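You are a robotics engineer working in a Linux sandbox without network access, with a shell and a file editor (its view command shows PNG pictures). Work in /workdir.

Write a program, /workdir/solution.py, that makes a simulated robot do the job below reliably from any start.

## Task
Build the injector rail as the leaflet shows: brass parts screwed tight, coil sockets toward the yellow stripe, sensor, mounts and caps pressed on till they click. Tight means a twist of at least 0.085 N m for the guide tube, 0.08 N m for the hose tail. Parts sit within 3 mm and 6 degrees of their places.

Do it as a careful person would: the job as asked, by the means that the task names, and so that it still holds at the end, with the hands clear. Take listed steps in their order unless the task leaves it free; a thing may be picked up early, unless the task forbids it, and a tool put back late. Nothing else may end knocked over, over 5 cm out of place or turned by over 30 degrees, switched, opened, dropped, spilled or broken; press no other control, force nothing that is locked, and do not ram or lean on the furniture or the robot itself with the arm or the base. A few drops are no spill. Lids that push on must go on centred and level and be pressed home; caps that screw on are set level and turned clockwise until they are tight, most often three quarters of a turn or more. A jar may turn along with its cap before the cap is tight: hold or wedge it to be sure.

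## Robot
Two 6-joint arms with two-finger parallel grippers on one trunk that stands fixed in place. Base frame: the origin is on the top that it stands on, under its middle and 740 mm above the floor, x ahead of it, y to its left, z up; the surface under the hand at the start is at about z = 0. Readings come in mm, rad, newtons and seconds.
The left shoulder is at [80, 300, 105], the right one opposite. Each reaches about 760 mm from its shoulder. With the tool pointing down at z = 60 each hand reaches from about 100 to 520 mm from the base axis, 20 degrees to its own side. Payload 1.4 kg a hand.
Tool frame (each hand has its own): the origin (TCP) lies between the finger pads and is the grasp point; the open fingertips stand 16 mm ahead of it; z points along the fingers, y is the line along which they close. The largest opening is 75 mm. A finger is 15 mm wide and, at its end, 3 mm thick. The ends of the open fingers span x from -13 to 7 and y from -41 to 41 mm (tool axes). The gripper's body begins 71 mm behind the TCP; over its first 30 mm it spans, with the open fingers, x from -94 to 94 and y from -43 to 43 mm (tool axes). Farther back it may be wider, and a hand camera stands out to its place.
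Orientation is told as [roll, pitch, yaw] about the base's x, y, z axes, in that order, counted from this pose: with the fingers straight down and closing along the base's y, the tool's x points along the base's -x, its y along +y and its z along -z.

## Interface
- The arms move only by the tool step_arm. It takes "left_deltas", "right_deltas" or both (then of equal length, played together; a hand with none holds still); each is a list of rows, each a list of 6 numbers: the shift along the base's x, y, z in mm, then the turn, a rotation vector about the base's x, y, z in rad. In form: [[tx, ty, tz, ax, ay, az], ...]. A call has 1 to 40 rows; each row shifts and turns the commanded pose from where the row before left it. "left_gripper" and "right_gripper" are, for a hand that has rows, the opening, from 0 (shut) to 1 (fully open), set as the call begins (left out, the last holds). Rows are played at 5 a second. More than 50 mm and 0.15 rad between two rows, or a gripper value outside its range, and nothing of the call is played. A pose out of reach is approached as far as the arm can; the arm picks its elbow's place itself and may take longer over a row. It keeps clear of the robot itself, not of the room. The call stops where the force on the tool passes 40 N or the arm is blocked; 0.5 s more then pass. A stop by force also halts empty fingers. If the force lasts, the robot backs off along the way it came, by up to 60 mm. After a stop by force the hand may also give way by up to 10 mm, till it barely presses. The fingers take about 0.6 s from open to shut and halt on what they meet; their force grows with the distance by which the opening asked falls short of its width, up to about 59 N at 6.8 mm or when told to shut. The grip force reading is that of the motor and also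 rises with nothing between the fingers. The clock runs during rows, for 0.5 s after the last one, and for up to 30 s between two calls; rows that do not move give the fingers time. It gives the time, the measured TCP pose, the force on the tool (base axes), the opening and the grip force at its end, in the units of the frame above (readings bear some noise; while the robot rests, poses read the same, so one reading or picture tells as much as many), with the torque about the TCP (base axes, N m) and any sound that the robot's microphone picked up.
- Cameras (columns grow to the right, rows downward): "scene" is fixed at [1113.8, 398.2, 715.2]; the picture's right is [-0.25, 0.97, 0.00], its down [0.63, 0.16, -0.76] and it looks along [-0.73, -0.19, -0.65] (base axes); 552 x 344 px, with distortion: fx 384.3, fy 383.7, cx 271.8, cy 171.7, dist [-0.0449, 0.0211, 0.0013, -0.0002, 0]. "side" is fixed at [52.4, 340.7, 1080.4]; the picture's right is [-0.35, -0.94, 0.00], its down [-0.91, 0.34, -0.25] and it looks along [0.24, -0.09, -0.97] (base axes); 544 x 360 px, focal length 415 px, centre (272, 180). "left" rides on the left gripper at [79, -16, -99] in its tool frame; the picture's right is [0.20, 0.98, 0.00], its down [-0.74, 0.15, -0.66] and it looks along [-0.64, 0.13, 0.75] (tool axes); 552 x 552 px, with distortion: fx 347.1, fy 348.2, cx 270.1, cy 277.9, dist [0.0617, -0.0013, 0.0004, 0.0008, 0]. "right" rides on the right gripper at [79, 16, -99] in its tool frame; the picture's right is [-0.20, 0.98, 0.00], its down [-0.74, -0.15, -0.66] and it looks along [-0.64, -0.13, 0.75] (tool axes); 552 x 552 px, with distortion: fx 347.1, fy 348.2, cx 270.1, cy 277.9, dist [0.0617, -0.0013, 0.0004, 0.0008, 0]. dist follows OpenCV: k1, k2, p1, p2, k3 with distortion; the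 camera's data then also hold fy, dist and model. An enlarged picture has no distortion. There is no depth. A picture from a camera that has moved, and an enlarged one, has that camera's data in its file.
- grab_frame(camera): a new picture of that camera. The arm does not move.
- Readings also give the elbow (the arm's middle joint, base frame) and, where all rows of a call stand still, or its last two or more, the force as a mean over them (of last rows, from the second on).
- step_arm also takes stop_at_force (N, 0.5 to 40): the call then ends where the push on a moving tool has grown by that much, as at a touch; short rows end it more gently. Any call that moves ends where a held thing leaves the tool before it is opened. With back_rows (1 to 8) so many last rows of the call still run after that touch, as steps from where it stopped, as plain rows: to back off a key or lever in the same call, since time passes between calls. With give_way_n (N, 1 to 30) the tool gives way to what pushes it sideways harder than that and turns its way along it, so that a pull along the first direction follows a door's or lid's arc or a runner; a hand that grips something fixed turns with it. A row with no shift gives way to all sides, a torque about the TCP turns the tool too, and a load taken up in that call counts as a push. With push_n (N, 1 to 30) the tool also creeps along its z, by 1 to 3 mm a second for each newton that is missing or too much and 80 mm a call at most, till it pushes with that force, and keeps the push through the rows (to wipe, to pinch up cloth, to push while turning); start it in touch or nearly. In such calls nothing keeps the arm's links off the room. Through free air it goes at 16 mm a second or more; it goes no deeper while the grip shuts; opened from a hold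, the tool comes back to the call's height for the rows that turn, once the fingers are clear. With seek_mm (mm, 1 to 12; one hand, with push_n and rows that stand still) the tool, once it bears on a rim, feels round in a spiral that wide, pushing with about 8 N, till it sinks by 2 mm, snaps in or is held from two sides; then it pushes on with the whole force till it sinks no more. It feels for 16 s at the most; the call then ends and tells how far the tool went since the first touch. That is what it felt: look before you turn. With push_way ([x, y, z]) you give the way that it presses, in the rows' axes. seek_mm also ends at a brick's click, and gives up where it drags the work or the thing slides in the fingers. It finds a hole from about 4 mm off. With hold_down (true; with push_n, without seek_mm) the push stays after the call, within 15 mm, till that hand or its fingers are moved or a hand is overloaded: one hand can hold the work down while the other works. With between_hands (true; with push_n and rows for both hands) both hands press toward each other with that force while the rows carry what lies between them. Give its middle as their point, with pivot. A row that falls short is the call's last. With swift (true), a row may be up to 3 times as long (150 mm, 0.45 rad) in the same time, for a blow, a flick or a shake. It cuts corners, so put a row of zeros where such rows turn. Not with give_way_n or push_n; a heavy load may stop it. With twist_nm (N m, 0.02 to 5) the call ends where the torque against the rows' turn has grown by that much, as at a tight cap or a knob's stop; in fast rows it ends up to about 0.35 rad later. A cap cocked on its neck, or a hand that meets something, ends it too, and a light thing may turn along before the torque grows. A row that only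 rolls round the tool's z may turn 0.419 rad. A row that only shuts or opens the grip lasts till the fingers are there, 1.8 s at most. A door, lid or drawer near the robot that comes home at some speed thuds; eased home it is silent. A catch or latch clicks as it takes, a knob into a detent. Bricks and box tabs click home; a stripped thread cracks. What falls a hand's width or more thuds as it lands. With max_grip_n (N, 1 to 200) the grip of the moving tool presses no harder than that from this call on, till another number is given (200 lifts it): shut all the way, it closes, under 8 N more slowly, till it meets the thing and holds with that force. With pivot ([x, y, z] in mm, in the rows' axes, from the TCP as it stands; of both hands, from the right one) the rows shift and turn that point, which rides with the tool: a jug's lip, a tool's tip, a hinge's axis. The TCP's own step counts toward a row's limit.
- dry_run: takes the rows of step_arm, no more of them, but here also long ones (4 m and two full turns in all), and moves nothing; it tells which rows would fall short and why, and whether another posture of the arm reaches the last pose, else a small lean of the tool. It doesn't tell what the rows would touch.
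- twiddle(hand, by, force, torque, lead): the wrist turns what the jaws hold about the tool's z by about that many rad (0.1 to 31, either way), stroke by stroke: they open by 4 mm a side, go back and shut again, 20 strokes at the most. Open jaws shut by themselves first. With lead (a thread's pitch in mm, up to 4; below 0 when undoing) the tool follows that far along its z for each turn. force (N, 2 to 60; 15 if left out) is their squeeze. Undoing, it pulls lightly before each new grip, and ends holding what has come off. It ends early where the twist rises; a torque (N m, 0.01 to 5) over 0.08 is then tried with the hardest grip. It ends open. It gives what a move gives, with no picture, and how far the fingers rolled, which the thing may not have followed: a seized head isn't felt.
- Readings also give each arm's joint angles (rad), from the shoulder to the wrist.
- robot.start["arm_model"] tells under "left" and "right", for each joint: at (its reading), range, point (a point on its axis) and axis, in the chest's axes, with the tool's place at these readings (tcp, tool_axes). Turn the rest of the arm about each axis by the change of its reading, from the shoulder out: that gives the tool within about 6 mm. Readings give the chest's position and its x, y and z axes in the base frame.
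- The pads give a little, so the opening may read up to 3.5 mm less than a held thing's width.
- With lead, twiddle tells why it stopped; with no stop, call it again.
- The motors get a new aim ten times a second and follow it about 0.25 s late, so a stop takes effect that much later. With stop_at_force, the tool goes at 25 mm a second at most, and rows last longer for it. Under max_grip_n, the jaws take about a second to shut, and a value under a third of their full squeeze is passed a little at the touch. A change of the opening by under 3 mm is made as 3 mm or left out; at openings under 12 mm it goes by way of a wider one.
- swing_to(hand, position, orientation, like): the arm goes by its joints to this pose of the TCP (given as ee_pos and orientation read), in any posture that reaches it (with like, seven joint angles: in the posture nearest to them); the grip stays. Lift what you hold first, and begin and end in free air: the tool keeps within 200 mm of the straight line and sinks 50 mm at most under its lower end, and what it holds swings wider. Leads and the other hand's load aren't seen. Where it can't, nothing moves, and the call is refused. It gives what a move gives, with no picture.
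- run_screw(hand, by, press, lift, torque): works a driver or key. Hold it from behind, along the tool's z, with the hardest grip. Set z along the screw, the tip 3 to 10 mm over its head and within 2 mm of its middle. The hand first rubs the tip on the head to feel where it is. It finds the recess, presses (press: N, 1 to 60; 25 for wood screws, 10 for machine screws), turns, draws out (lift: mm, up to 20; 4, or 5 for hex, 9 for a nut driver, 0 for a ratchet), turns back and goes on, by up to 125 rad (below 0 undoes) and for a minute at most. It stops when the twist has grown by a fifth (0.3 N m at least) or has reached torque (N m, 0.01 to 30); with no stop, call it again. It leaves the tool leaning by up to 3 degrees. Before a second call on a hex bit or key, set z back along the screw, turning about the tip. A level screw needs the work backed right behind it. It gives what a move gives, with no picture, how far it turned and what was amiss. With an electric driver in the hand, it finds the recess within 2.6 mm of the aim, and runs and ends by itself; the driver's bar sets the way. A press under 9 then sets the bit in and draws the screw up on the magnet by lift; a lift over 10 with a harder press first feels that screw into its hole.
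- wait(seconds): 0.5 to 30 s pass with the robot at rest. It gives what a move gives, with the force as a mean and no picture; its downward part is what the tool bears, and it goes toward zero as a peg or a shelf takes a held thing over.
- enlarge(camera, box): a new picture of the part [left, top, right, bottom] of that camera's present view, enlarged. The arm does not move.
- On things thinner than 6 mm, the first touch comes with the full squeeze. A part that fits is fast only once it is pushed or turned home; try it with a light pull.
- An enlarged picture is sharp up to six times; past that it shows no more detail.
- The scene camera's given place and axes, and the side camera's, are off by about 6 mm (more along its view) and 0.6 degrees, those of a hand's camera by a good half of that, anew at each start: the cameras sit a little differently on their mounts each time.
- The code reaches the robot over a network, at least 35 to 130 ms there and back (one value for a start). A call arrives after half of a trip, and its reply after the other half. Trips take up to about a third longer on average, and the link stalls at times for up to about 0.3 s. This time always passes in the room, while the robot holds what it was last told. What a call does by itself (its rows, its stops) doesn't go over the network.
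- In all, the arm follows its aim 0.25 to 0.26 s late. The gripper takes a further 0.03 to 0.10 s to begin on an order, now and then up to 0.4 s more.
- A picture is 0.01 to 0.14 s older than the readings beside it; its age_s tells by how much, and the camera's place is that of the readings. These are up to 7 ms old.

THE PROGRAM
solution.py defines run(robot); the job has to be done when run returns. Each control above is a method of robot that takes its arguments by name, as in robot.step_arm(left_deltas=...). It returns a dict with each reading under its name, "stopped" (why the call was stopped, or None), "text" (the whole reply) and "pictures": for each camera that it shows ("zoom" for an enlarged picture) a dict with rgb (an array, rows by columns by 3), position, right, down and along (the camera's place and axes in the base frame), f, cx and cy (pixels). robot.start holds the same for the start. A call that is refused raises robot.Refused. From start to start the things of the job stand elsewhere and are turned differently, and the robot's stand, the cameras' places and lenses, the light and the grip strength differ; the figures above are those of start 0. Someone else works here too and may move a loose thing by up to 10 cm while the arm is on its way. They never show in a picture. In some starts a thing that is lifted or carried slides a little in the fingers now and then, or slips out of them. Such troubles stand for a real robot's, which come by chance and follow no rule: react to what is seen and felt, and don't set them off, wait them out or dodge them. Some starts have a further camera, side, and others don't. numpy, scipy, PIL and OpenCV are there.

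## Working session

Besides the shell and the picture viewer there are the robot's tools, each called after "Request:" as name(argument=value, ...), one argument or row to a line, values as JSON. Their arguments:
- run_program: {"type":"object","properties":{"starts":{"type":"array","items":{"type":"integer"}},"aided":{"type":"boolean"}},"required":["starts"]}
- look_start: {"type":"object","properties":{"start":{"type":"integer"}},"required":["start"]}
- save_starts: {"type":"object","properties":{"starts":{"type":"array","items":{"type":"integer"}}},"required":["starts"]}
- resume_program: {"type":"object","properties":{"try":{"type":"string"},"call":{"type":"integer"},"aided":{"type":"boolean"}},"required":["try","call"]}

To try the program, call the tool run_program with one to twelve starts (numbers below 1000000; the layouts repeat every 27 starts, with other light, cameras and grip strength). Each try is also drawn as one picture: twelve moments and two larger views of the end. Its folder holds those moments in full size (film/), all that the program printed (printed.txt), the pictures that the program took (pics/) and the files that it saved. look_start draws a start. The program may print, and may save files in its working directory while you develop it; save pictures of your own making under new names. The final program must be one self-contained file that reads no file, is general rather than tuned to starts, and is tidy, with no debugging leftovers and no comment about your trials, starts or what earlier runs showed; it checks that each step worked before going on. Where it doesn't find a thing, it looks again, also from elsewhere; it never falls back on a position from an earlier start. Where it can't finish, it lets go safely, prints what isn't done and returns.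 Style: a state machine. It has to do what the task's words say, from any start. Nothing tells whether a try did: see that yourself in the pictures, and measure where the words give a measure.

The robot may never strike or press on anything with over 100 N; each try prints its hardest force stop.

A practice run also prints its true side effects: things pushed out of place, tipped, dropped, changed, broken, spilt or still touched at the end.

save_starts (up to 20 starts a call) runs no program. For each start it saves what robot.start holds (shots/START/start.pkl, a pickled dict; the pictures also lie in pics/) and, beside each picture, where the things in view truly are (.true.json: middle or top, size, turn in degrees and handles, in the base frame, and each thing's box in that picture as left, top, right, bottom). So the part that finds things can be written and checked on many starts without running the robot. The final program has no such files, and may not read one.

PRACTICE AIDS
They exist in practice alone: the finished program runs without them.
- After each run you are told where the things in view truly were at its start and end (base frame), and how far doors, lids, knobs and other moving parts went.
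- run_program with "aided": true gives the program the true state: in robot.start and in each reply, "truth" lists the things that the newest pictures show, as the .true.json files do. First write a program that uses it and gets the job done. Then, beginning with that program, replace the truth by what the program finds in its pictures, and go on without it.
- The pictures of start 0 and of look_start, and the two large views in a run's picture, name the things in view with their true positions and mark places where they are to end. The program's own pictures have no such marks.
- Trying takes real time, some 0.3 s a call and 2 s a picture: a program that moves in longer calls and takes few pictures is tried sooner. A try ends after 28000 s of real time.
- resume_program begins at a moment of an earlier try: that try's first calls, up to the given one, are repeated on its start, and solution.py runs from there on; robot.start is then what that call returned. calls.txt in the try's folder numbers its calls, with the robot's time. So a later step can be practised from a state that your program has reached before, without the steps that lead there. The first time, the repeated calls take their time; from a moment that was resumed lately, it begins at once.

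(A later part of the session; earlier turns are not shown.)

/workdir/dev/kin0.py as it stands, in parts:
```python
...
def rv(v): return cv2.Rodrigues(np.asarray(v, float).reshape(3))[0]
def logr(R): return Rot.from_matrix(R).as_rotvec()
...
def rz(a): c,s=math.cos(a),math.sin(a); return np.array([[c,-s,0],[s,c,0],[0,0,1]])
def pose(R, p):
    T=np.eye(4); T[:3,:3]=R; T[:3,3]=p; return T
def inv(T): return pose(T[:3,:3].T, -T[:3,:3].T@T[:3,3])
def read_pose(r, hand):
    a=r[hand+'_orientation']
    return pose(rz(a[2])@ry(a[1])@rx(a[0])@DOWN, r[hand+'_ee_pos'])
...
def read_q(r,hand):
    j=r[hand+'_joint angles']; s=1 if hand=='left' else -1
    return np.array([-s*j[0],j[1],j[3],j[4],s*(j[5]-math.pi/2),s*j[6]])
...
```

View /tmp/a.png

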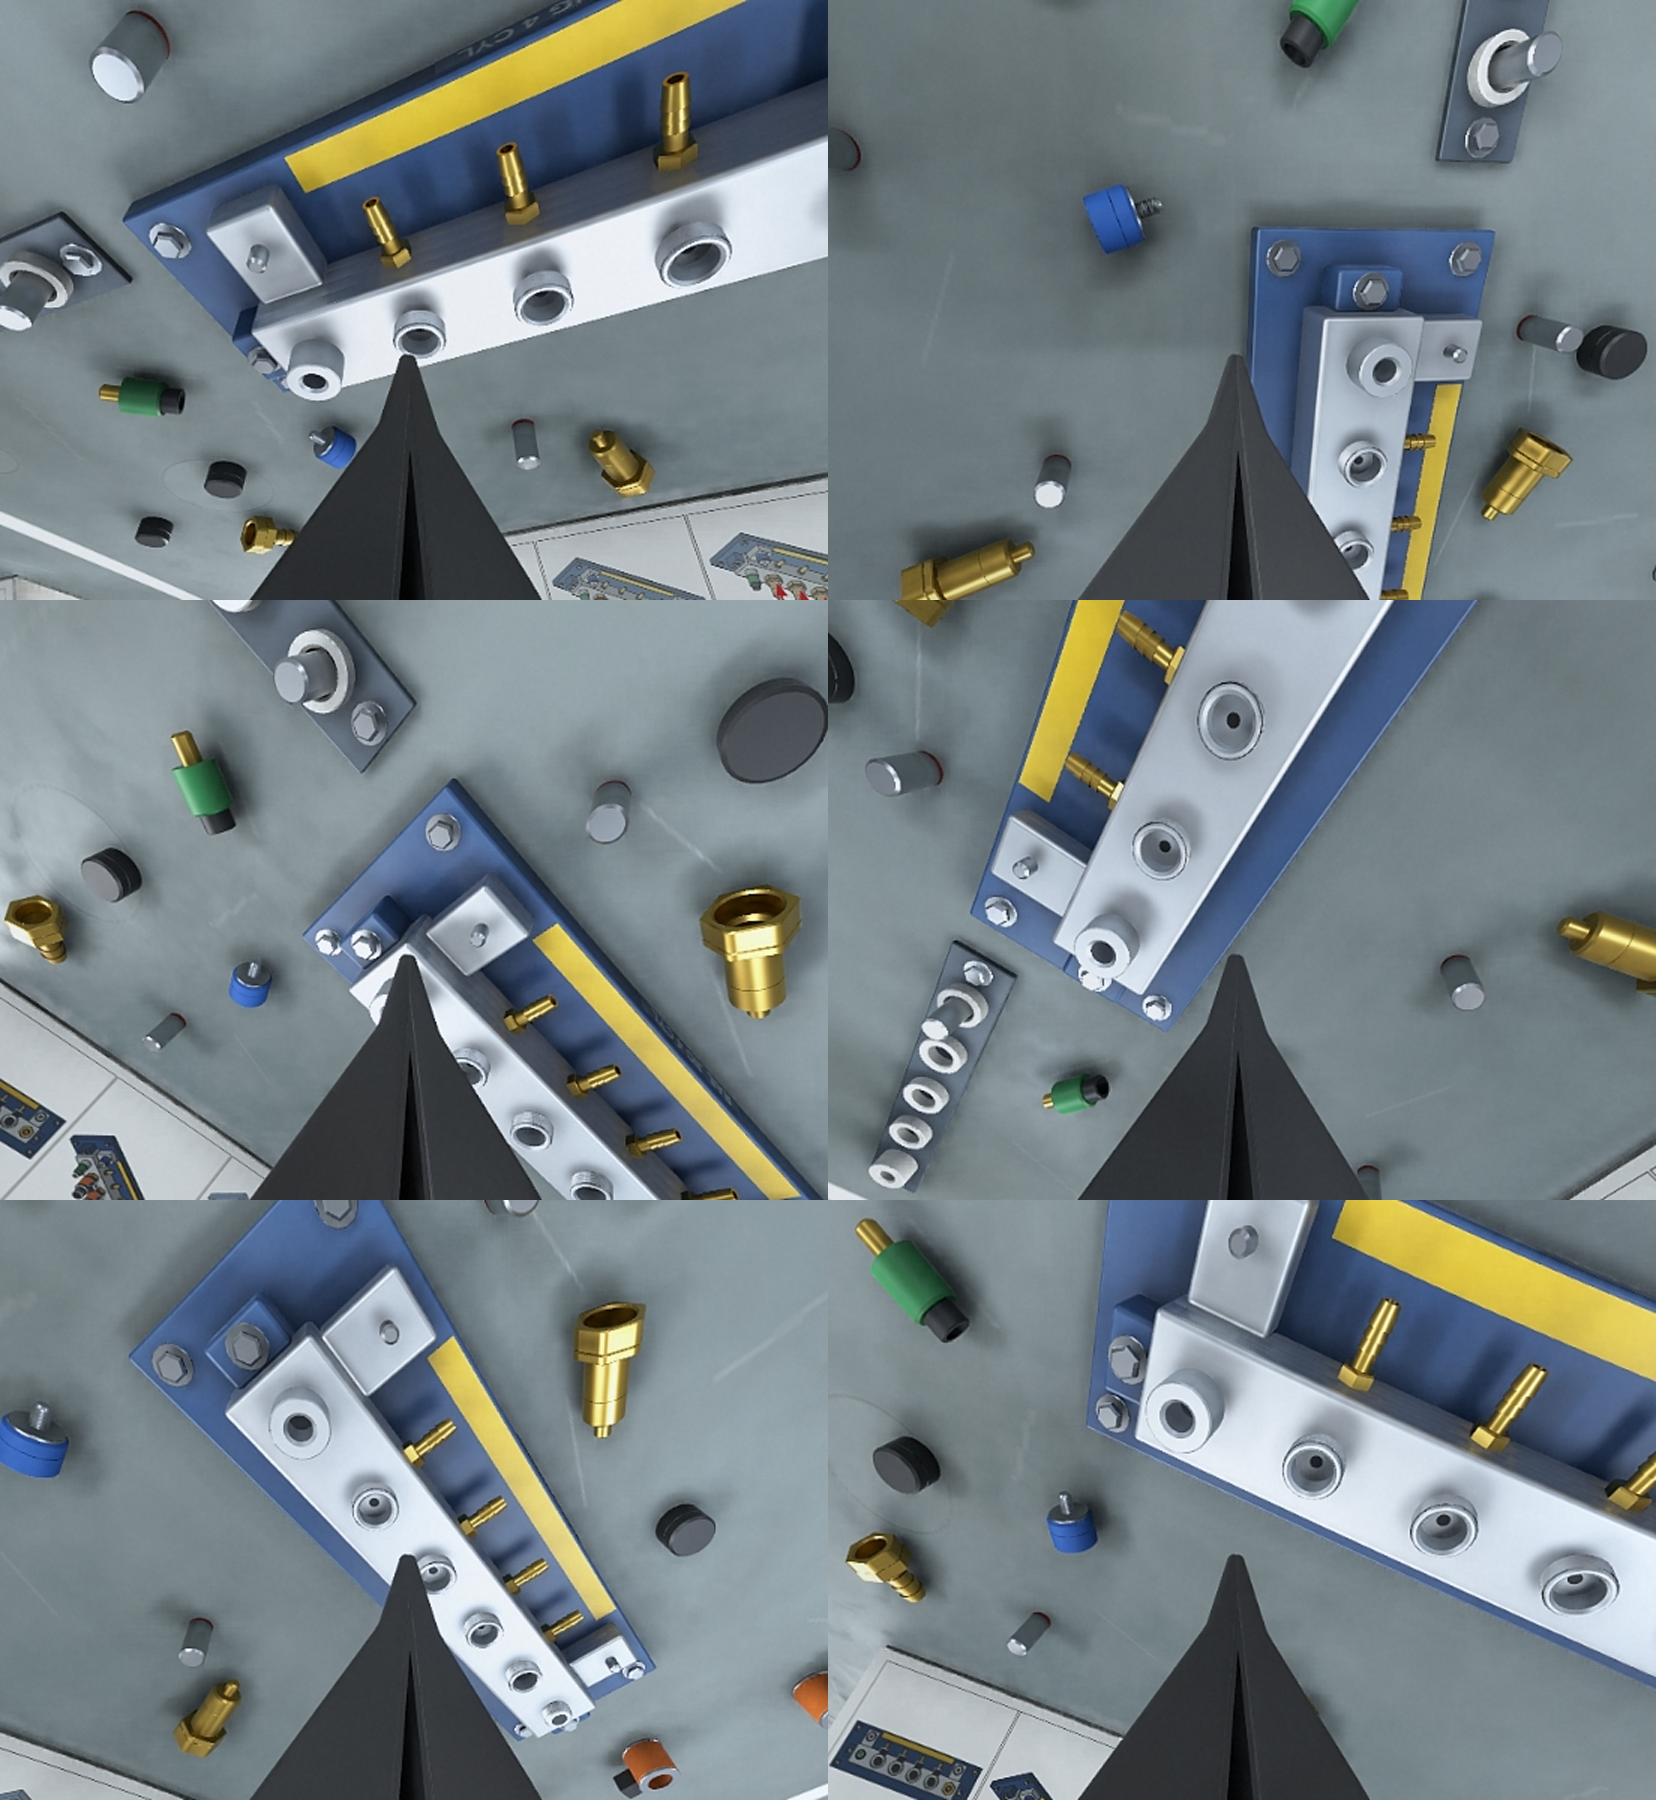

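```bash
cd /workdir; cat > dev/vis0.py <<'EOF'
# ---------------------------------------------------------------- pictures
class View:
    """A picture without lens distortion, and the camera's pose (x right, y down, z along)."""
    def __init__(self, pic):
        rgb = np.ascontiguousarray(pic['rgb'])
        self.f, self.c = float(pic['f']), np.array([pic['cx'], pic['cy']], float) - 0.5
        if pic.get('dist') is not None:
            K = np.array([[self.f, 0, self.c[0]], [0, pic.get('fy', self.f), self.c[1]], [0, 0, 1]])
            N = K.copy(); N[1, 1] = self.f
            m = cv2.initUndistortRectifyMap(K, np.asarray(pic['dist'], float), None, N, rgb.shape[1::-1], cv2.CV_32FC1)
            rgb = cv2.remap(rgb, m[0], m[1], cv2.INTER_CUBIC, borderMode=cv2.BORDER_REPLICATE)
            self.valid = (m[0] > 1) & (m[1] > 1) & (m[0] < rgb.shape[1] - 2) & (m[1] < rgb.shape[0] - 2)
        else:
            self.valid = np.zeros(rgb.shape[:2], bool); self.valid[1:-1, 1:-1] = True
        self.rgb = rgb.astype(np.float32)
        self.h, self.w = rgb.shape[:2]
        u, _, v = np.linalg.svd(np.array([pic['right'], pic['down'], pic['along']], float).T)
        self.read = pose(u @ v, pic['position'])
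        self.T = self.read.copy()
    def pix(self, Pc):
        return Pc[..., :2] / np.maximum(Pc[..., 2:], 1.0) * self.f + self.c
    def project(self, P):
        return self.pix((np.asarray(P, float) - self.T[:3, 3]) @ self.T[:3, :3])
    def sample(self, img, uv):
        uv = uv.astype(np.float32)
        return cv2.remap(img, uv[..., 0], uv[..., 1], cv2.INTER_LINEAR, borderMode=cv2.BORDER_REPLICATE)
    def usable(self, uv):
        i = np.rint(uv).astype(int)
        ok = (i[..., 0] >= 0) & (i[..., 1] >= 0) & (i[..., 0] < self.w) & (i[..., 1] < self.h)
        return ok & self.valid[np.clip(i[..., 1], 0, self.h - 1), np.clip(i[..., 0], 0, self.w - 1)]
def apply(T, P): return np.asarray(P, float) @ T[:3, :3].T + T[:3, 3]
EOF
cat > dev/railfit.py <<'EOF'
exec(open('/workdir/dev/kin0.py').read()); exec(open('/workdir/dev/vis0.py').read())
from scipy.optimize import least_squares
np.set_printoptions(precision=2,suppress=True,linewidth=170)
P0=dict(pw=49.,pl=150.,ph=8.,s0=-48.,s1=-36.,sl=85.,b0=-9.,b1=29.,bl=120.,bh=38.,cx=10.,k0=-43.,k1=-11.,ky=104.,kw=13.,kh=24.,
        pitch=42.,sr=9.,si=6.5,sh=45.,ey=104.,ny=-104.,nr=11.,ni=4.,nh=48.,er=8.,ei=4.5,eh=46.,px=-30.,py=104.,pr=2.5,pz=31.)
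W={'yellow':(.5,.5,-1),'blue':(-1,0,1),'silver':(.8,.2,-.4),'dark':(-.33,-.33,-.33),'any':(0,0,0)}
def model(p):
    g=type('o',(),p); E=[]
    def line(a,b,out,mat,n):
        a,b=np.array(a,float),np.array(b,float);s=(np.arange(n)+.5)/n
        for t in s: E.append((a+(b-a)*t,(b-a)/np.linalg.norm(b-a),np.array(out,float),mat))
    def rect(x0,x1,y0,y1,z,mat,nx,ny,skip=()):
        if 0 not in skip: line((x0,y0,z),(x0,y1,z),(-1,0,0),mat,ny)
        if 1 not in skip: line((x1,y0,z),(x1,y1,z),(1,0,0),mat,ny)
        line((x0,y0,z),(x1,y0,z),(0,-1,0),mat,nx);line((x0,y1,z),(x1,y1,z),(0,1,0),mat,nx)
    def circ(x,y,z,r,mat,n=16):
        for a in np.arange(n)*2*np.pi/n:
            o=np.array([np.cos(a),np.sin(a),0]);E.append((np.array([x,y,z])+r*o,np.array([-o[1],o[0],0]),o,mat))
    rect(-g.pw,g.pw,-g.pl,g.pl,g.ph,'blue',16,40); rect(-g.pw,g.pw,-g.pl,g.pl,0,'blue0',12,30)
    rect(g.s0,g.s1,-g.sl,g.sl,g.ph,'yellow',6,40)
    rect(g.b0,g.b1,-g.bl,g.bl,g.bh,'silver',10,40)
    for s in(-1,1):
        rect(g.k0,g.k1,s*g.ky-g.kw,s*g.ky+g.kw,g.kh,'silver',8,8,skip=(1,))
    for i in range(4):
        circ(g.cx,(i-1.5)*g.pitch,g.sh,g.si,'dark');circ(g.cx,(i-1.5)*g.pitch,g.sh-.5,g.sr,'any')
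    circ(g.cx,g.ny,g.nh,g.ni,'dark');circ(g.cx,g.ny,g.nh,g.nr,'any');circ(g.cx,g.ey,g.eh,g.ei,'dark');circ(g.cx,g.ey,g.eh-.5,g.er,'any')
    B=[((-g.pw,-g.pl,0),(g.pw,g.pl,g.ph)),((g.b0,-g.bl,g.ph),(g.b1,g.bl,g.bh))]+[((g.k0,s*g.ky-g.kw,g.ph),(g.k1,s*g.ky+g.kw,g.kh)) for s in(-1,1)]
    B+=[((g.cx-8,y-8,g.bh),(g.cx+8,y+8,g.sh-1.5)) for y in (-104,-63,-21,21,63,104)]+[((-33,y-3,18),(-10,y+3,26)) for y in(-63,-21,21,63)]
    return [np.array([e[i] for e in E]) for i in range(4)],np.array(B,float)
def visible(P,c,B):
    d=P-c;d[np.abs(d)<1e-9]=1e-9
    t0=(B[None,:,0]+.3-c)/d[:,None];t1=(B[None,:,1]-.3-c)/d[:,None]
    a=np.minimum(t0,t1).max(2);b=np.maximum(t0,t1).min(2)
    return ~((a<b)&(a<.995)).any(1)
GM=np.zeros((552,552),np.uint8);cv2.fillPoly(GM,[np.array([(270,225),(235,290),(140,420),(30,480),(30,552),(500,552),(400,420),(305,290)])],1)
def search(v,T,M,B,K):
    P,t,o,mat=M;c=inv(T)[:3,3]
    front=((c-P)*o).sum(1)>0
    ok=visible(P,c,B)
    ok&=~((mat=='blue')&front);ok&=~((mat=='blue0')&~front);ok&=~((mat=='any')&front)
    Pc=apply(T,P);uv=v.pix(Pc);tt=v.pix(apply(T,P+t*.1))-uv;n=np.stack([-tt[:,1],tt[:,0]],1);n/=np.linalg.norm(n,axis=1)[:,None]
    oo=v.pix(apply(T,P+o*.1))-uv;n*=np.sign((n*oo).sum(1))[:,None]
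    s=np.arange(-K-3,K+3.01,.5);G=uv[:,None]+n[:,None]*s[None,:,None]
    ok&=v.usable(G).all(1)&(Pc[:,2]>30)
    idx=np.where(ok)[0]
    if len(idx)==0: return idx,None,None,None
    G=G[idx];prof=v.sample(cv2.GaussianBlur(v.rgb,(0,0),.7),G);L=np.log(prof+12)
    w=np.array([W[m.rstrip('0')] for m in mat[idx]]);D=L[:,:-4]-L[:,4:];sc=(D*w[:,None]).sum(2)
    an=mat[idx]=='any';sc[an]=np.abs(D[an].mean(2))
    sm=s[2:-2];sc=np.where(np.abs(sm)<=K,sc,-1)*np.exp(-.5*(sm/(1.2*K))**2);j=sc.argmax(1);best=sc.max(1)
    r=np.arange(len(idx));ci=prof[r,np.clip(j+2-4,0,None)];co=prof[r,np.clip(j+2+4,None,len(s)-1)]
    gr=((prof[:,:-2]-prof[:,2:])*(ci-co)[:,None]).sum(2);sg=s[1:-1];wt=np.clip(gr,0,None)**2*(np.abs(sg[None]-sm[j][:,None])<=1.5)
    off=(wt*sg).sum(1)/(wt.sum(1)+1e-9);g=best>.07
    return idx[g],(uv[idx]+n[idx]*off[:,None])[g],n[idx][g],best[g]
def step(T,x): return pose(rv(x[3:]),x[:3])@T
def fit(v,T,M,B,Ks=(16,10,6,3,2)):
    for K in Ks:
        for _ in range(2):
            idx,q,n,_w=search(v,T,M,B,K)
            if len(idx)<30: return T,None
            f=lambda x:np.r_[((v.pix(apply(step(T,x*[1,1,1,.01,.01,.01]),M[0][idx]))-q)*n).sum(1),x*.02]
            o=least_squares(f,np.zeros(6),loss='cauchy',f_scale=max(.4,K/6));T=step(T,o.x*[1,1,1,.01,.01,.01])
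    return T,(idx,q,n,o.fun[:-6])
def coarse(v,T,p):
    L=np.log(cv2.resize(v.rgb,(138,138),interpolation=cv2.INTER_AREA)+12);va=cv2.resize(v.valid.astype('f4'),(138,138))>.9
    ye=np.clip((L@np.float32([.5,.5,-1])-.3)*4,-1,1)*va;bl=np.clip((L@np.float32([-1,0,1])-.35)*6,-1,1)*va
    def poly(T,x0,x1,l,z):
        P=apply(T,[(x0,-l,z),(x1,-l,z),(x1,l,z),(x0,l,z)]);P=np.concatenate([np.linspace(P[i],P[(i+1)%4],20) for i in range(4)]);P=P[P[:,2]>20]
        return np.int32(np.clip(v.pix(P),-4000,4000)/4+16)
    best=(-1e9,T)
    for a in np.arange(-.09,.091,.03):
        Ta=pose(rz(a),[0,0,0])@T;A=np.zeros((170,170),'f4');Y=A.copy()
        cv2.fillPoly(A,[poly(Ta,-49,49,150,8)],1);cv2.fillPoly(Y,[poly(Ta,-48,-36,85,8)],1);A-=Y
        cv2.fillPoly(A,[poly(Ta,-9,29,120,38)],0)
        S=cv2.matchTemplate(A,bl,cv2.TM_CCORR)+2*cv2.matchTemplate(Y,ye,cv2.TM_CCORR)
        _,m,_,l=cv2.minMaxLoc(S)
        if m>best[0]:
            du,dv=(16-l[0])*4/v.f,(16-l[1])*4/v.f;best=(m,pose(rv([-dv,du,0]),[0,0,0])@Ta)
    return best[1]
def draw(v,T,M,res):
    im=cv2.resize(v.rgb,None,fx=1.5,fy=1.5).astype('u1')
    if res is not None:
        for u,e in zip(v.pix(apply(T,M[0][res[0]])),res[3]): cv2.circle(im,tuple(np.int32((u+.5)*1.5)),1,(0,255,0) if abs(e)<.7 else (255,0,0),-1)
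    return im[:600]
def load(run):
    L=pickle.load(open(run+'/log.pkl','rb'));V=[View(l[2]) for l in L]
    for v,l in zip(V,L): v.valid&=GM==0;v.r=l[0]
    return V
if __name__=='__main__':
    V=load('runs/006_start2');Rl=pose(rz(np.radians(6)),[308,373,0]);p=dict(P0);M,B=model(p)
    for v in V: v.M=coarse(v,inv(v.T)@Rl,p)
    keys=[k for k in p if k not in('pl','px','py','pr','pz')]
    for it in range(6):
        M,B=model(p)
        for v in V: v.M,v.res=fit(v,v.M,M,B,(16,10,6) if it==0 else (8,5) if it<3 else (3,2))
        U=[v for v in V if v.res is not None and len(v.res[0])>150]
        J=np.stack([model({**p,k:p[k]+1})[0][0]-M[0] for k in keys],2)
        from scipy.sparse import lil_matrix
        n=len(keys)
        for _ in range(4):
            H=np.eye(n+6*len(U))*.02;b=np.zeros(len(H));M,B=model(p)
            for i,v in enumerate(U):
                idx,q,nn,_=v.res;f=lambda T,P:((v.pix(apply(T,P))-q)*nn).sum(1);P=M[0][idx];r=f(v.M,P)
                A=np.stack([(f(v.M,P+.01*J[idx,:,k])-r)/.01 for k in range(n)]+[(f(step(v.M,e*[.01,.01,.01,1e-4,1e-4,1e-4]),P)-r)/.01 for e in np.eye(6)],1)
                w=1/(1+(r/(1.5 if it<3 else .5))**2);ii=np.r_[:n,n+6*i:n+6*i+6];H[np.ix_(ii,ii)]+=A.T@(A*w[:,None]);b[ii]-=A.T@(w*r)
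            x=np.linalg.solve(H,b)
            for k,d in zip(keys,x): p[k]+=d
            for i,v in enumerate(U): v.M=step(v.M,x[n+6*i:n+6*i+6]*[1,1,1,.01,.01,.01])
        print(it,len(U),np.median(np.abs(np.concatenate([v.res[3] for v in U]))),{k:round(float(x),2) for k,x in p.items()})
    pickle.dump((p,[(v.M,v.res) for v in V]),open('dev/railfit2.pkl','wb'))
    print([round(np.mean(np.abs(v.res[3])<.7),2) if v.res else None for v in V])
    ims=[draw(v,v.M,M,v.res) for v in V[2:20:3]]
    cv2.imwrite('/tmp/a.png',np.vstack([np.hstack(ims[i*2:i*2+2]) for i in range(3)])[...,::-1])
EOF
time python3 dev/railfit.py | sed 's/np.float64//g'
```

```text
0 41 0.7553714369161999 {'pw': 49.52, 'pl': 150.0, 'ph': 6.53, 's0': -47.97, 's1': -35.63, 'sl': 85.2, 'b0': -9.52, 'b1': 29.81, 'bl': 120.57, 'bh': 32.12, 'cx': 10.17, 'k0': -42.36, 'k1': -14.43, 'ky': 104.09, 'kw': 12.61, 'kh': 19.63, 'pitch': 42.05, 'sr': 6.93, 'si': 6.48, 'sh': 40.12, 'ey': 104.55, 'ny': -104.11, 'nr': 10.22, 'ni': 4.26, 'nh': 44.82, 'er': 5.95, 'ei': 4.38, 'eh': 39.9, 'px': -30.0, 'py': 104.0, 'pr': 2.5, 'pz': 31.0}
1 41 0.26279461066289067 {'pw': 49.52, 'pl': 150.0, 'ph': 8.09, 's0': -47.97, 's1': -35.65, 'sl': 85.29, 'b0': -9.49, 'b1': 29.97, 'bl': 120.73, 'bh': 33.31, 'cx': 10.29, 'k0': -42.35, 'k1': -7.28, 'ky': 104.21, 'kw': 12.6, 'kh': 20.97, 'pitch': 42.11, 'sr': 6.75, 'si': 6.52, 'sh': 41.33, 'ey': 104.7, 'ny': -104.25, 'nr': 10.23, 'ni': 4.34, 'nh': 46.06, 'er': 4.7, 'ei': 4.42, 'eh': 41.12, 'px': -30.0, 'py': 104.0, 'pr': 2.5, 'pz': 31.0}
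2 41 0.23750685284702905 {'pw': 49.52, 'pl': 150.0, 'ph': 10.84, 's0': -47.97, 's1': -35.64, 'sl': 85.38, 'b0': -9.37, 'b1': 30.09, 'bl': 120.9, 'bh': 35.92, 'cx': 10.42, 'k0': -42.28, 'k1': -4.5, 'ky': 104.32, 'kw': 12.58, 'kh': 23.59, 'pitch': 42.15, 'sr': 6.73, 'si': 6.52, 'sh': 44.0, 'ey': 104.84, 'ny': -104.37, 'nr': 10.2, 'ni': 4.34, 'nh': 48.68, 'er': 4.68, 'ei': 4.41, 'eh': 43.78, 'px': -30.0, 'py': 104.0, 'pr': 2.5, 'pz': 31.0}
3 41 0.2098964240008957 {'pw': 49.5, 'pl': 150.0, 'ph': 11.91, 's0': -47.89, 's1': -35.58, 'sl': 85.41, 'b0': -9.2, 'b1': 30.29, 'bl': 120.93, 'bh': 36.83, 'cx': 10.54, 'k0': -42.22, 'k1': -4.0, 'ky': 104.41, 'kw': 12.58, 'kh': 24.66, 'pitch': 42.17, 'sr': 6.71, 'si': 6.5, 'sh': 44.93, 'ey': 104.75, 'ny': -104.37, 'nr': 10.25, 'ni': 4.34, 'nh': 49.63, 'er': 4.63, 'ei': 4.35, 'eh': 44.83, 'px': -30.0, 'py': 104.0, 'pr': 2.5, 'pz': 31.0}
4 41 0.19289395975599632 {'pw': 49.5, 'pl': 150.0, 'ph': 12.01, 's0': -47.89, 's1': -35.58, 'sl': 85.41, 'b0': -9.19, 'b1': 30.3, 'bl': 120.94, 'bh': 36.92, 'cx': 10.54, 'k0': -42.22, 'k1': -3.26, 'ky': 104.43, 'kw': 12.57, 'kh': 24.74, 'pitch': 42.16, 'sr': 6.7, 'si': 6.49, 'sh': 45.03, 'ey': 104.74, 'ny': -104.37, 'nr': 10.29, 'ni': 4.33, 'nh': 49.73, 'er': 4.64, 'ei': 4.34, 'eh': 44.94, 'px': -30.0, 'py': 104.0, 'pr': 2.5, 'pz': 31.0}
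5 41 0.19224136710277273 {'pw': 49.51, 'pl': 150.0, 'ph': 12.01, 's0': -47.89, 's1': -35.59, 'sl': 85.42, 'b0': -9.21, 'b1': 30.3, 'bl': 120.94, 'bh': 36.93, 'cx': 10.53, 'k0': -42.23, 'k1': -3.44, 'ky': 104.42, 'kw': 12.57, 'kh': 24.73, 'pitch': 42.16, 'sr': 6.7, 'si': 6.49, 'sh': 45.05, 'ey': 104.74, 'ny': -104.37, 'nr': 10.33, 'ni': 4.33, 'nh': 49.75, 'er': 4.63, 'ei': 4.35, 'eh': 44.95, 'px': -30.0, 'py': 104.0, 'pr': 2.5, 'pz': 31.0}
[(0.88), (0.87), (0.96), (0.96), (0.89), None, (0.8), (0.92), (0.87), (0.89), (0.94), (0.88), (0.93), (0.83), (0.95), (0.79), (0.84), (0.78), (0.9), (0.48), (0.9), (0.53), (0.96), (0.92), (0.94), (0.81), (0.97), (0.82), (0.89), (0.9), (0.86), (0.95), (0.94), (0.98), (0.87), (0.86), (0.94), (0.59), (0.87), (0.88), (0.7), (0.51), (0.95), (0.88), (0.86)]
real	0m11.728s
user	0m11.655s
sys	0m0.375s
```

View /tmp/a.png

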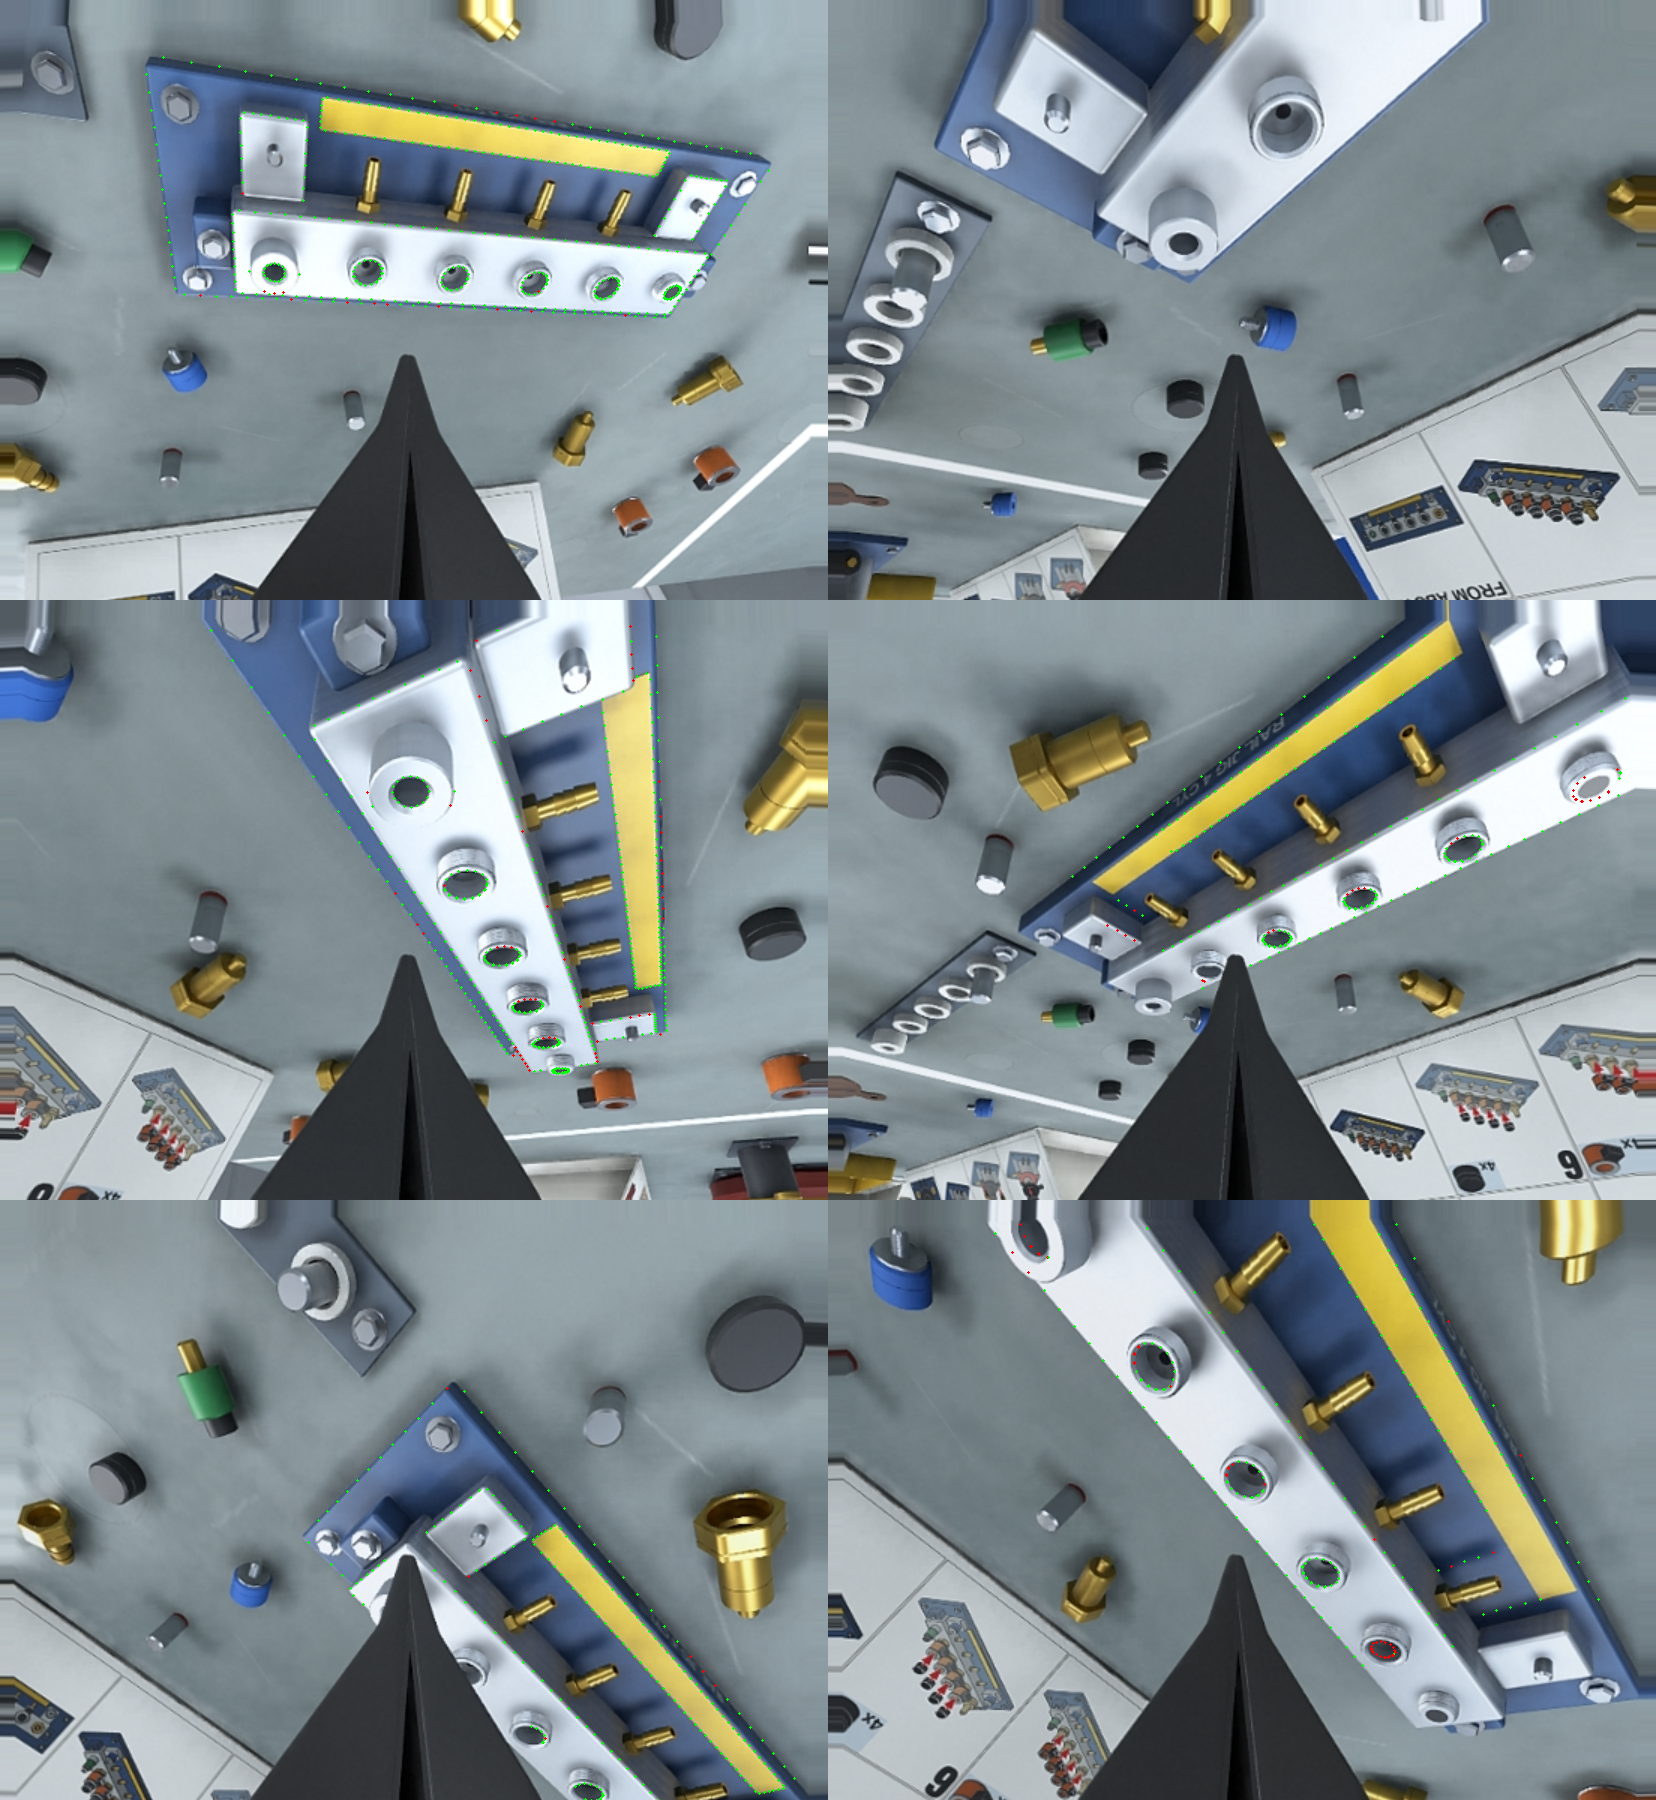

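```bash
cd /workdir; cat > dev/errfit.py <<'EOF'
__name__='x'
exec(open('/workdir/dev/railfit.py').read())
import os
p,_=pickle.load(open('dev/railfit2.pkl','rb'))
k=42/p['pitch'];p={a:b*k for a,b in p.items()};p['k1']=p['b0'];p['sr']=9;p['er']=8
M,B=model(p)
def railguess(s):
    d=pickle.load(open('shots/%d/start.pkl'%s,'rb'))
    return {2:(308,373,6),4:(305,372,-3),0:(312,190,-3)}[s]
out={}
for s in (2,4,0):
    V=load('runs/006_start%d'%s)
    # rail guess from all views: vote of stripe pixels on the plane
    pts=[]
    for v in V:
        L=np.log(v.rgb+12);m=((L@np.float32([-1,0,1])>.45)&v.valid)[::4,::4];yy,xx=np.nonzero(m)
        d=np.stack([(xx*4-v.c[0])/v.f,(yy*4-v.c[1])/v.f,np.ones(len(xx))],1)@v.T[:3,:3].T;d=d[d[:,2]<-.4]
        pts.append(v.T[:3,3]+d*((12-v.T[2,3])/d[:,2])[:,None])
    pts=np.concatenate(pts);lo,hi=np.percentile(pts[(pts[:,0]<420)&(pts[:,0]>200)],[2,98],axis=0);c=(lo+hi)/2
    best=None
    for yaw in(-8,-4,0,4,8):
        Rl=pose(rz(np.radians(yaw)),[c[0],c[1],0]);R=[]
        for v in V[2:14]:
            T,res=fit(v,coarse(v,inv(v.T)@Rl,p),M,B)
            if res and len(res[0])>150 and np.mean(np.abs(res[3])<.7)>.8: R.append(v.T@T)
        if best is None or len(R)>len(best): best=R
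    R=np.array(best);Rl=pose(rz(np.median(np.arctan2(R[:,1,0],R[:,0,0]))),np.r_[np.median(R[:,:2,3],0),0])
    print(s,Rl[:3,3],np.degrees(np.arctan2(Rl[1,0],Rl[0,0])))
    D=[]
    for v in V:
        T,res=fit(v,coarse(v,inv(v.T)@Rl,p),M,B)
        if res and len(res[0])>150 and np.mean(np.abs(res[3])<.7)>.78: D.append((v.r,v.read,T,M[0][res[0]],res,v.f,v.c))
    out[s]=(Rl,D)
    for r,C,T,*_ in D[:14]:
        Tt=read_pose(r,'left');X=inv(Tt)@C;true=Rl@inv(T)@inv(X);E=inv(Tt)@true
        print(read_q(r,'left'),'world dp',true[:3,3]-Tt[:3,3],'rot world',np.degrees(logr(true[:3,:3]@Tt[:3,:3].T)),'tool',np.degrees(logr(E[:3,:3])))
pickle.dump(out,open('dev/errdata.pkl','wb'))
EOF
time python3 dev/errfit.py
```

```text
2 [310.09 370.35   0.  ] 3.361728167929053
[-0.08 -0.53  2.29  1.05  0.06 -1.71] world dp [ 3.42  3.7  -8.85] rot world [0.42 1.18 0.06] tool [1.23 0.16 0.11]
[ 0.04 -0.31  1.88  1.46 -0.03 -1.79] world dp [ 1.69  1.09 -7.23] rot world [ 1.03  1.16 -0.33] tool [1.34 0.75 0.41]
[-0.17 -0.06  1.71  1.44  0.21  0.21] world dp [ 3.61  3.05 -5.05] rot world [ 1.33  0.94 -0.03] tool [-1.35  0.84  0.33]
[ 0.42 -0.34  2.1   1.05 -0.32  0.42] world dp [ 6.27 -3.91 -7.41] rot world [-0.66  2.34 -0.13] tool [-1.23  2.03 -0.55]
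[0.07 0.   1.73 1.4  0.07 1.43] world dp [ 3.92  1.4  -5.8 ] rot world [0.62 1.57 0.05] tool [-1.61 -0.51  0.05]
[ 0.21 -0.13  1.97  1.07 -0.08 -0.49] world dp [ 5.44 -2.41 -6.58] rot world [0.1  2.12 0.16] tool [ 0.46  2.07 -0.2 ]
[-0.12 -0.05  1.97  1.09  0.35  1.1 ] world dp [ 4.63  2.65 -5.6 ] rot world [ 0.93  0.78 -0.03] tool [-1.07 -0.38  0.44]
[ 0.08 -0.22  2.09  0.91 -0.19 -0.04] world dp [ 3.64 -2.66 -7.41] rot world [ 0.26  2.75 -0.03] tool [-0.31  2.72 -0.31]
[ 0.03 -0.21  2.1   1.03 -0.11 -0.56] world dp [ 2.99  0.39 -6.16] rot world [0.63 2.22 0.11] tool [ 0.57  2.23 -0.19]
[ 0.19  0.38  1.57  1.38 -0.35  1.26] world dp [ 3.92 -4.17 -6.3 ] rot world [ 1.14  2.71 -0.5 ] tool [-2.77 -0.9  -0.65]
[-0.13  0.1   1.84  1.22 -0.13 -1.26] world dp [ 0.41 -0.16 -4.6 ] rot world [ 1.91  1.7  -0.36] tool [1.34 2.2  0.06]
[ 0.07 -0.33  2.2   1.02 -0.28  0.56] world dp [ 2.01  0.   -7.5 ] rot world [ 0.74  2.33 -0.13] tool [-1.92  1.5  -0.29]
[-0.07  0.35  1.53  1.45 -0.02 -1.08] world dp [ 2.63 -1.71 -2.3 ] rot world [ 1.81  0.77 -0.54] tool [-0.06  2.03  0.19]
[ 0.5  -0.24  2.15  0.92 -0.3   0.24] world dp [ 8.36 -5.22 -7.14] rot world [-1.    2.42 -0.1 ] tool [-0.84  2.41 -0.6 ]Traceback (most recent call last):
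  File "/workdir/dev/errfit.py", line 27, in <module>
    R=np.array(best);Rl=pose(rz(np.median(np.arctan2(R[:,1,0],R[:,0,0]))),np.r_[np.median(R[:,:2,3],0),0])
                                                     ~^^^^^^^
IndexError: too many indices for array: array is 1-dimensional, but 3 were indexed

real	0m17.427s
user	0m17.463s
sys	0m0.548s
```

```bash
cd /workdir; python3 -c "
import pickle,numpy as np,cv2
ims=[]
for s in (4,0):
    L=pickle.load(open('runs/006_start%d/log.pkl'%s,'rb'))
    ims.append(np.hstack([L[i][2]['rgb'][:420] for i in (2,3,7)]))
cv2.imwrite('/tmp/a.png',np.vstack(ims)[...,::-1])
"
```

```text
(no output)
```

View /tmp/a.png

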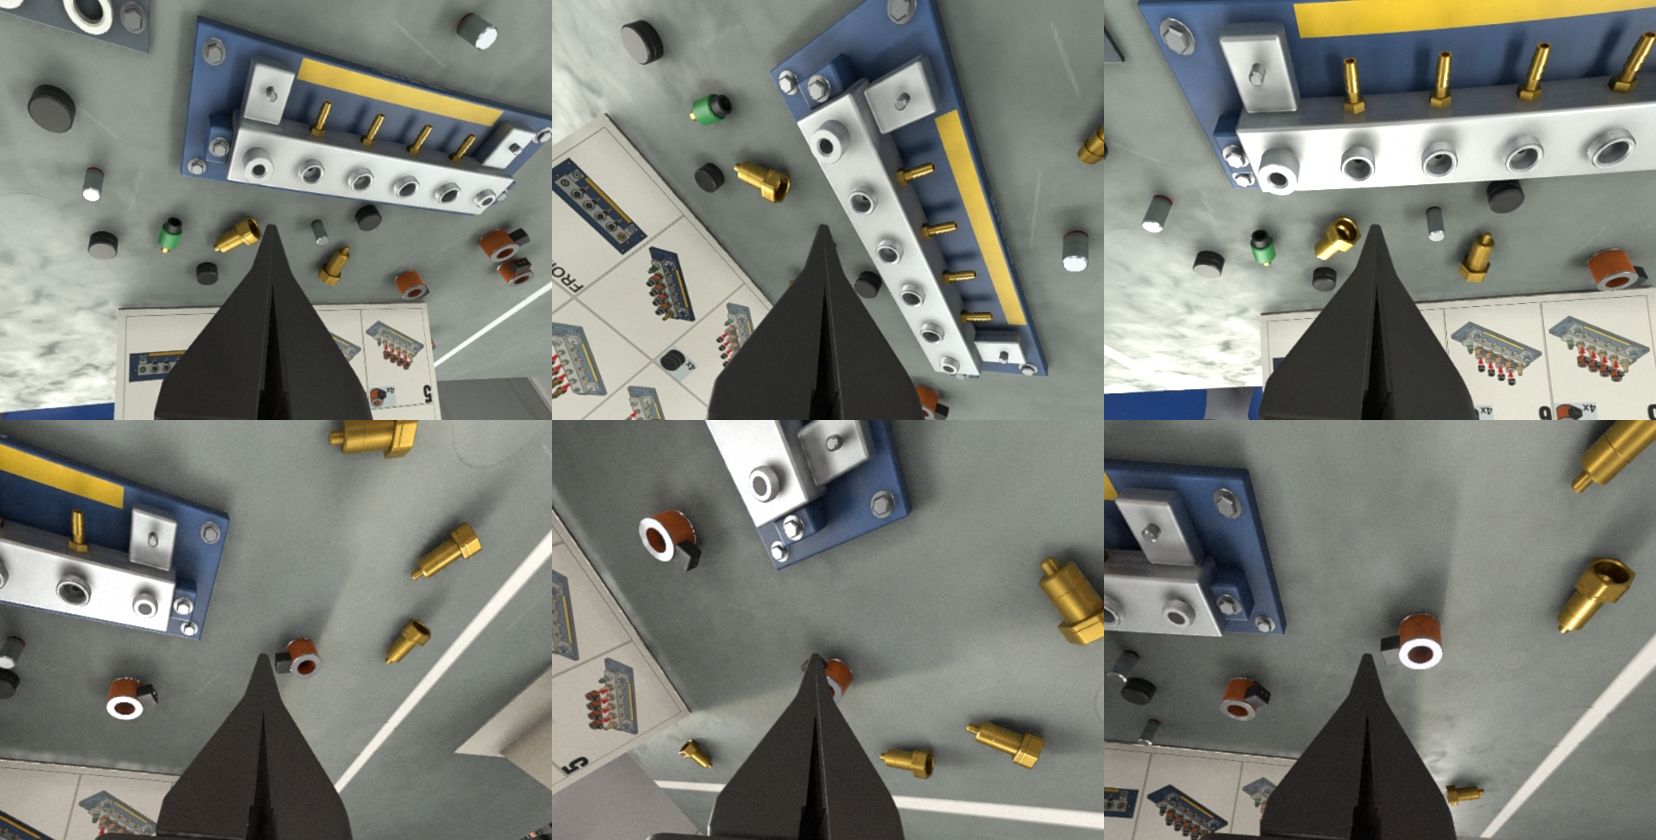

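```bash
cd /workdir; python3 - <<'EOF'
import re
s=open('dev/railfit.py').read()
s=s.replace("    for v,l in zip(V,L): v.valid&=GM==0;v.r=l[0]\n","""    for v,l in zip(V,L): v.valid&=GM==0;v.r=l[0]
    m=np.median(np.concatenate([(v.rgb/(v.rgb.mean(2,keepdims=True)+1))[v.valid][::20] for v in V]),0);print('wb',m)
    for v in V: v.rgb/=m
""")
s=s.replace("-.35)*6,-1,1)","-.28)*6,-1,1)")
open('dev/railfit.py','w').write(s)
s=open('dev/errfit.py').read()
s=s.replace("np.float32([-1,0,1])>.45","np.float32([-1,0,1])>.4").replace("D[:14]","D[:7]")
s=s.replace("c=(lo+hi)/2","c=(lo+hi)/2;c[1]=hi[1]-145 if s==0 else c[1];print(lo,hi)")
s=s.replace("V[2:14]","V[::2]")
open('dev/errfit.py','w').write(s)
EOF
time python3 dev/errfit.py
```

```text
wb [0.92 1.01 1.05]
[260.32 216.83  12.  ] [364.42 458.94  12.  ]
2 [310.1  368.74   0.  ] 3.5161922183272525
[-0.08 -0.53  2.29  1.05  0.06 -1.71] world dp [ 3.53  2.05 -8.88] rot world [0.41 1.18 0.22] tool [ 1.25  0.19 -0.04]
[ 0.04 -0.31  1.88  1.46 -0.03 -1.79] world dp [ 1.78 -0.62 -7.24] rot world [ 1.03  1.17 -0.17] tool [1.35 0.77 0.25]
[-0.17 -0.06  1.71  1.44  0.21  0.21] world dp [ 3.8   1.37 -5.1 ] rot world [1.34 0.92 0.13] tool [-1.38  0.86  0.17]
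[ 0.42 -0.34  2.1   1.05 -0.32  0.42] world dp [ 6.38 -5.55 -7.41] rot world [-0.67  2.33  0.03] tool [-1.24  1.96 -0.69]
[0.07 0.   1.73 1.4  0.07 1.43] world dp [ 4.13 -0.12 -5.79] rot world [0.6  1.56 0.21] tool [-1.61 -0.5  -0.1 ]
[ 0.21 -0.13  1.97  1.07 -0.08 -0.49] world dp [ 5.46 -4.01 -6.58] rot world [0.09 2.11 0.32] tool [ 0.42  2.07 -0.35]
[ 0.08 -0.22  2.09  0.91 -0.19 -0.04] world dp [ 3.86 -4.23 -7.42] rot world [0.26 2.74 0.12] tool [-0.37  2.7  -0.44]
wb [0.98 1.03 0.97]
[257.17 148.21  12.  ] [357.25 460.39  12.  ]
4 [316.42 319.72   0.  ] -1.1534309925838613
[ 0.37  0.14  1.8   1.22 -0.24 -0.22] world dp [  4.32 -39.02  -2.59] rot world [ 2.64 -0.6   0.4 ] tool [-2.52 -1.06 -0.06]
[ 0.61 -0.26  2.    1.28 -0.36  0.71] world dp [-1.08 -2.46 -3.8 ] rot world [ 0.94 -0.43  0.05] tool [ 0.14 -0.97  0.32]
[-0.15 -0.15  2.02  1.2   0.19 -1.73] world dp [ -1.26 -19.36   3.4 ] rot world [ 0.89 -4.17  0.48] tool [-3.55  2.13 -1.12]
[ 0.6  -0.35  2.33  0.83 -0.33  0.78] world dp [ 0.17 -5.9  -0.93] rot world [ 1.51 -0.77  0.79] tool [ 0.37 -1.83  0.03]
wb [0.99 1.02 0.97]
[275.17 127.72  12.  ] [369.57 302.52  12.  ]
0 [320.82 139.28   0.  ] -5.4422899993301765
[-0.17 -0.06  1.71  1.44  0.21  0.2 ] world dp [7.51 5.17 2.03] rot world [-1.21  3.87 -0.05] tool [1.08 3.84 0.71]
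[ 0.04 -0.21  2.1   1.03 -0.11 -0.56] world dp [ 8.43  3.96 -0.74] rot world [-1.3   3.8  -0.26] tool [ 3.04  2.6  -0.45]
[ 0.2   0.39  1.56  1.38 -0.35  1.25] world dp [13.54 -4.81  7.29] rot world [-1.76  3.4   0.28] tool [-2.92  2.1  -1.34]
[ 0.07 -0.33  2.2   1.02 -0.28  0.56] world dp [ 5.5  -0.87  1.51] rot world [-1.5   4.4  -0.52] tool [-1.25  4.38 -1.06]
[-0.07  0.34  1.53  1.46 -0.02 -1.08] world dp [13.49  2.93  3.84] rot world [-0.04  2.66  0.09] tool [ 2.45  1.04 -0.1 ]
[ 0.04 -0.29  1.9   1.25  0.02 -0.72] world dp [10.16  4.08 -2.14] rot world [-1.52  3.65 -0.22] tool [ 3.48  1.88 -0.1 ]
[-0.09  0.02  1.85  1.27  0.02 -1.28] world dp [10.82  5.49  1.8 ] rot world [-0.58  1.92  0.33] tool [ 2.01 -0.2  -0.29]
real	0m49.462s
user	0m49.302s
sys	0m0.983s
```

```bash
cd /workdir; cat > /tmp/t.py <<'EOF'
__name__='x'
exec(open('/workdir/dev/railfit.py').read())
p,_=pickle.load(open('dev/railfit2.pkl','rb'))
k=42/p['pitch'];p={a:b*k for a,b in p.items()};p['k1']=p['b0'];p['sr']=9;p['er']=8
M,B=model(p);V=load('runs/006_start4');Rl=pose(rz(np.radians(-1)),[316,330,0]);ims=[];o=[]
for v in V[:20]:
    T,res=fit(v,coarse(v,inv(v.T)@Rl,p),M,B);ims.append(draw(v,T,M,res));o.append((len(res[0]),round(float(np.mean(np.abs(res[3])<.7)),2)) if res else None)
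print(o);ims=[ims[i] for i in (0,2,3,7)]
cv2.imwrite('/tmp/a.png',np.vstack([np.hstack(ims[i*2:i*2+2]) for i in range(2)])[...,::-1])
EOF
python3 /tmp/t.py
```

```text
wb [0.98 1.03 0.97]
[(177, 0.76), (178, 0.49), (241, 0.56), (117, 0.8), (163, 0.68), (41, 0.61), (122, 0.52), (174, 0.44), (124, 0.5), (41, 0.49), (138, 0.78), (209, 0.52), (65, 0.69), (56, 0.77), (203, 0.73), (118, 0.5), (95, 0.57), (116, 0.47), (139, 0.63), (76, 0.38)]
```

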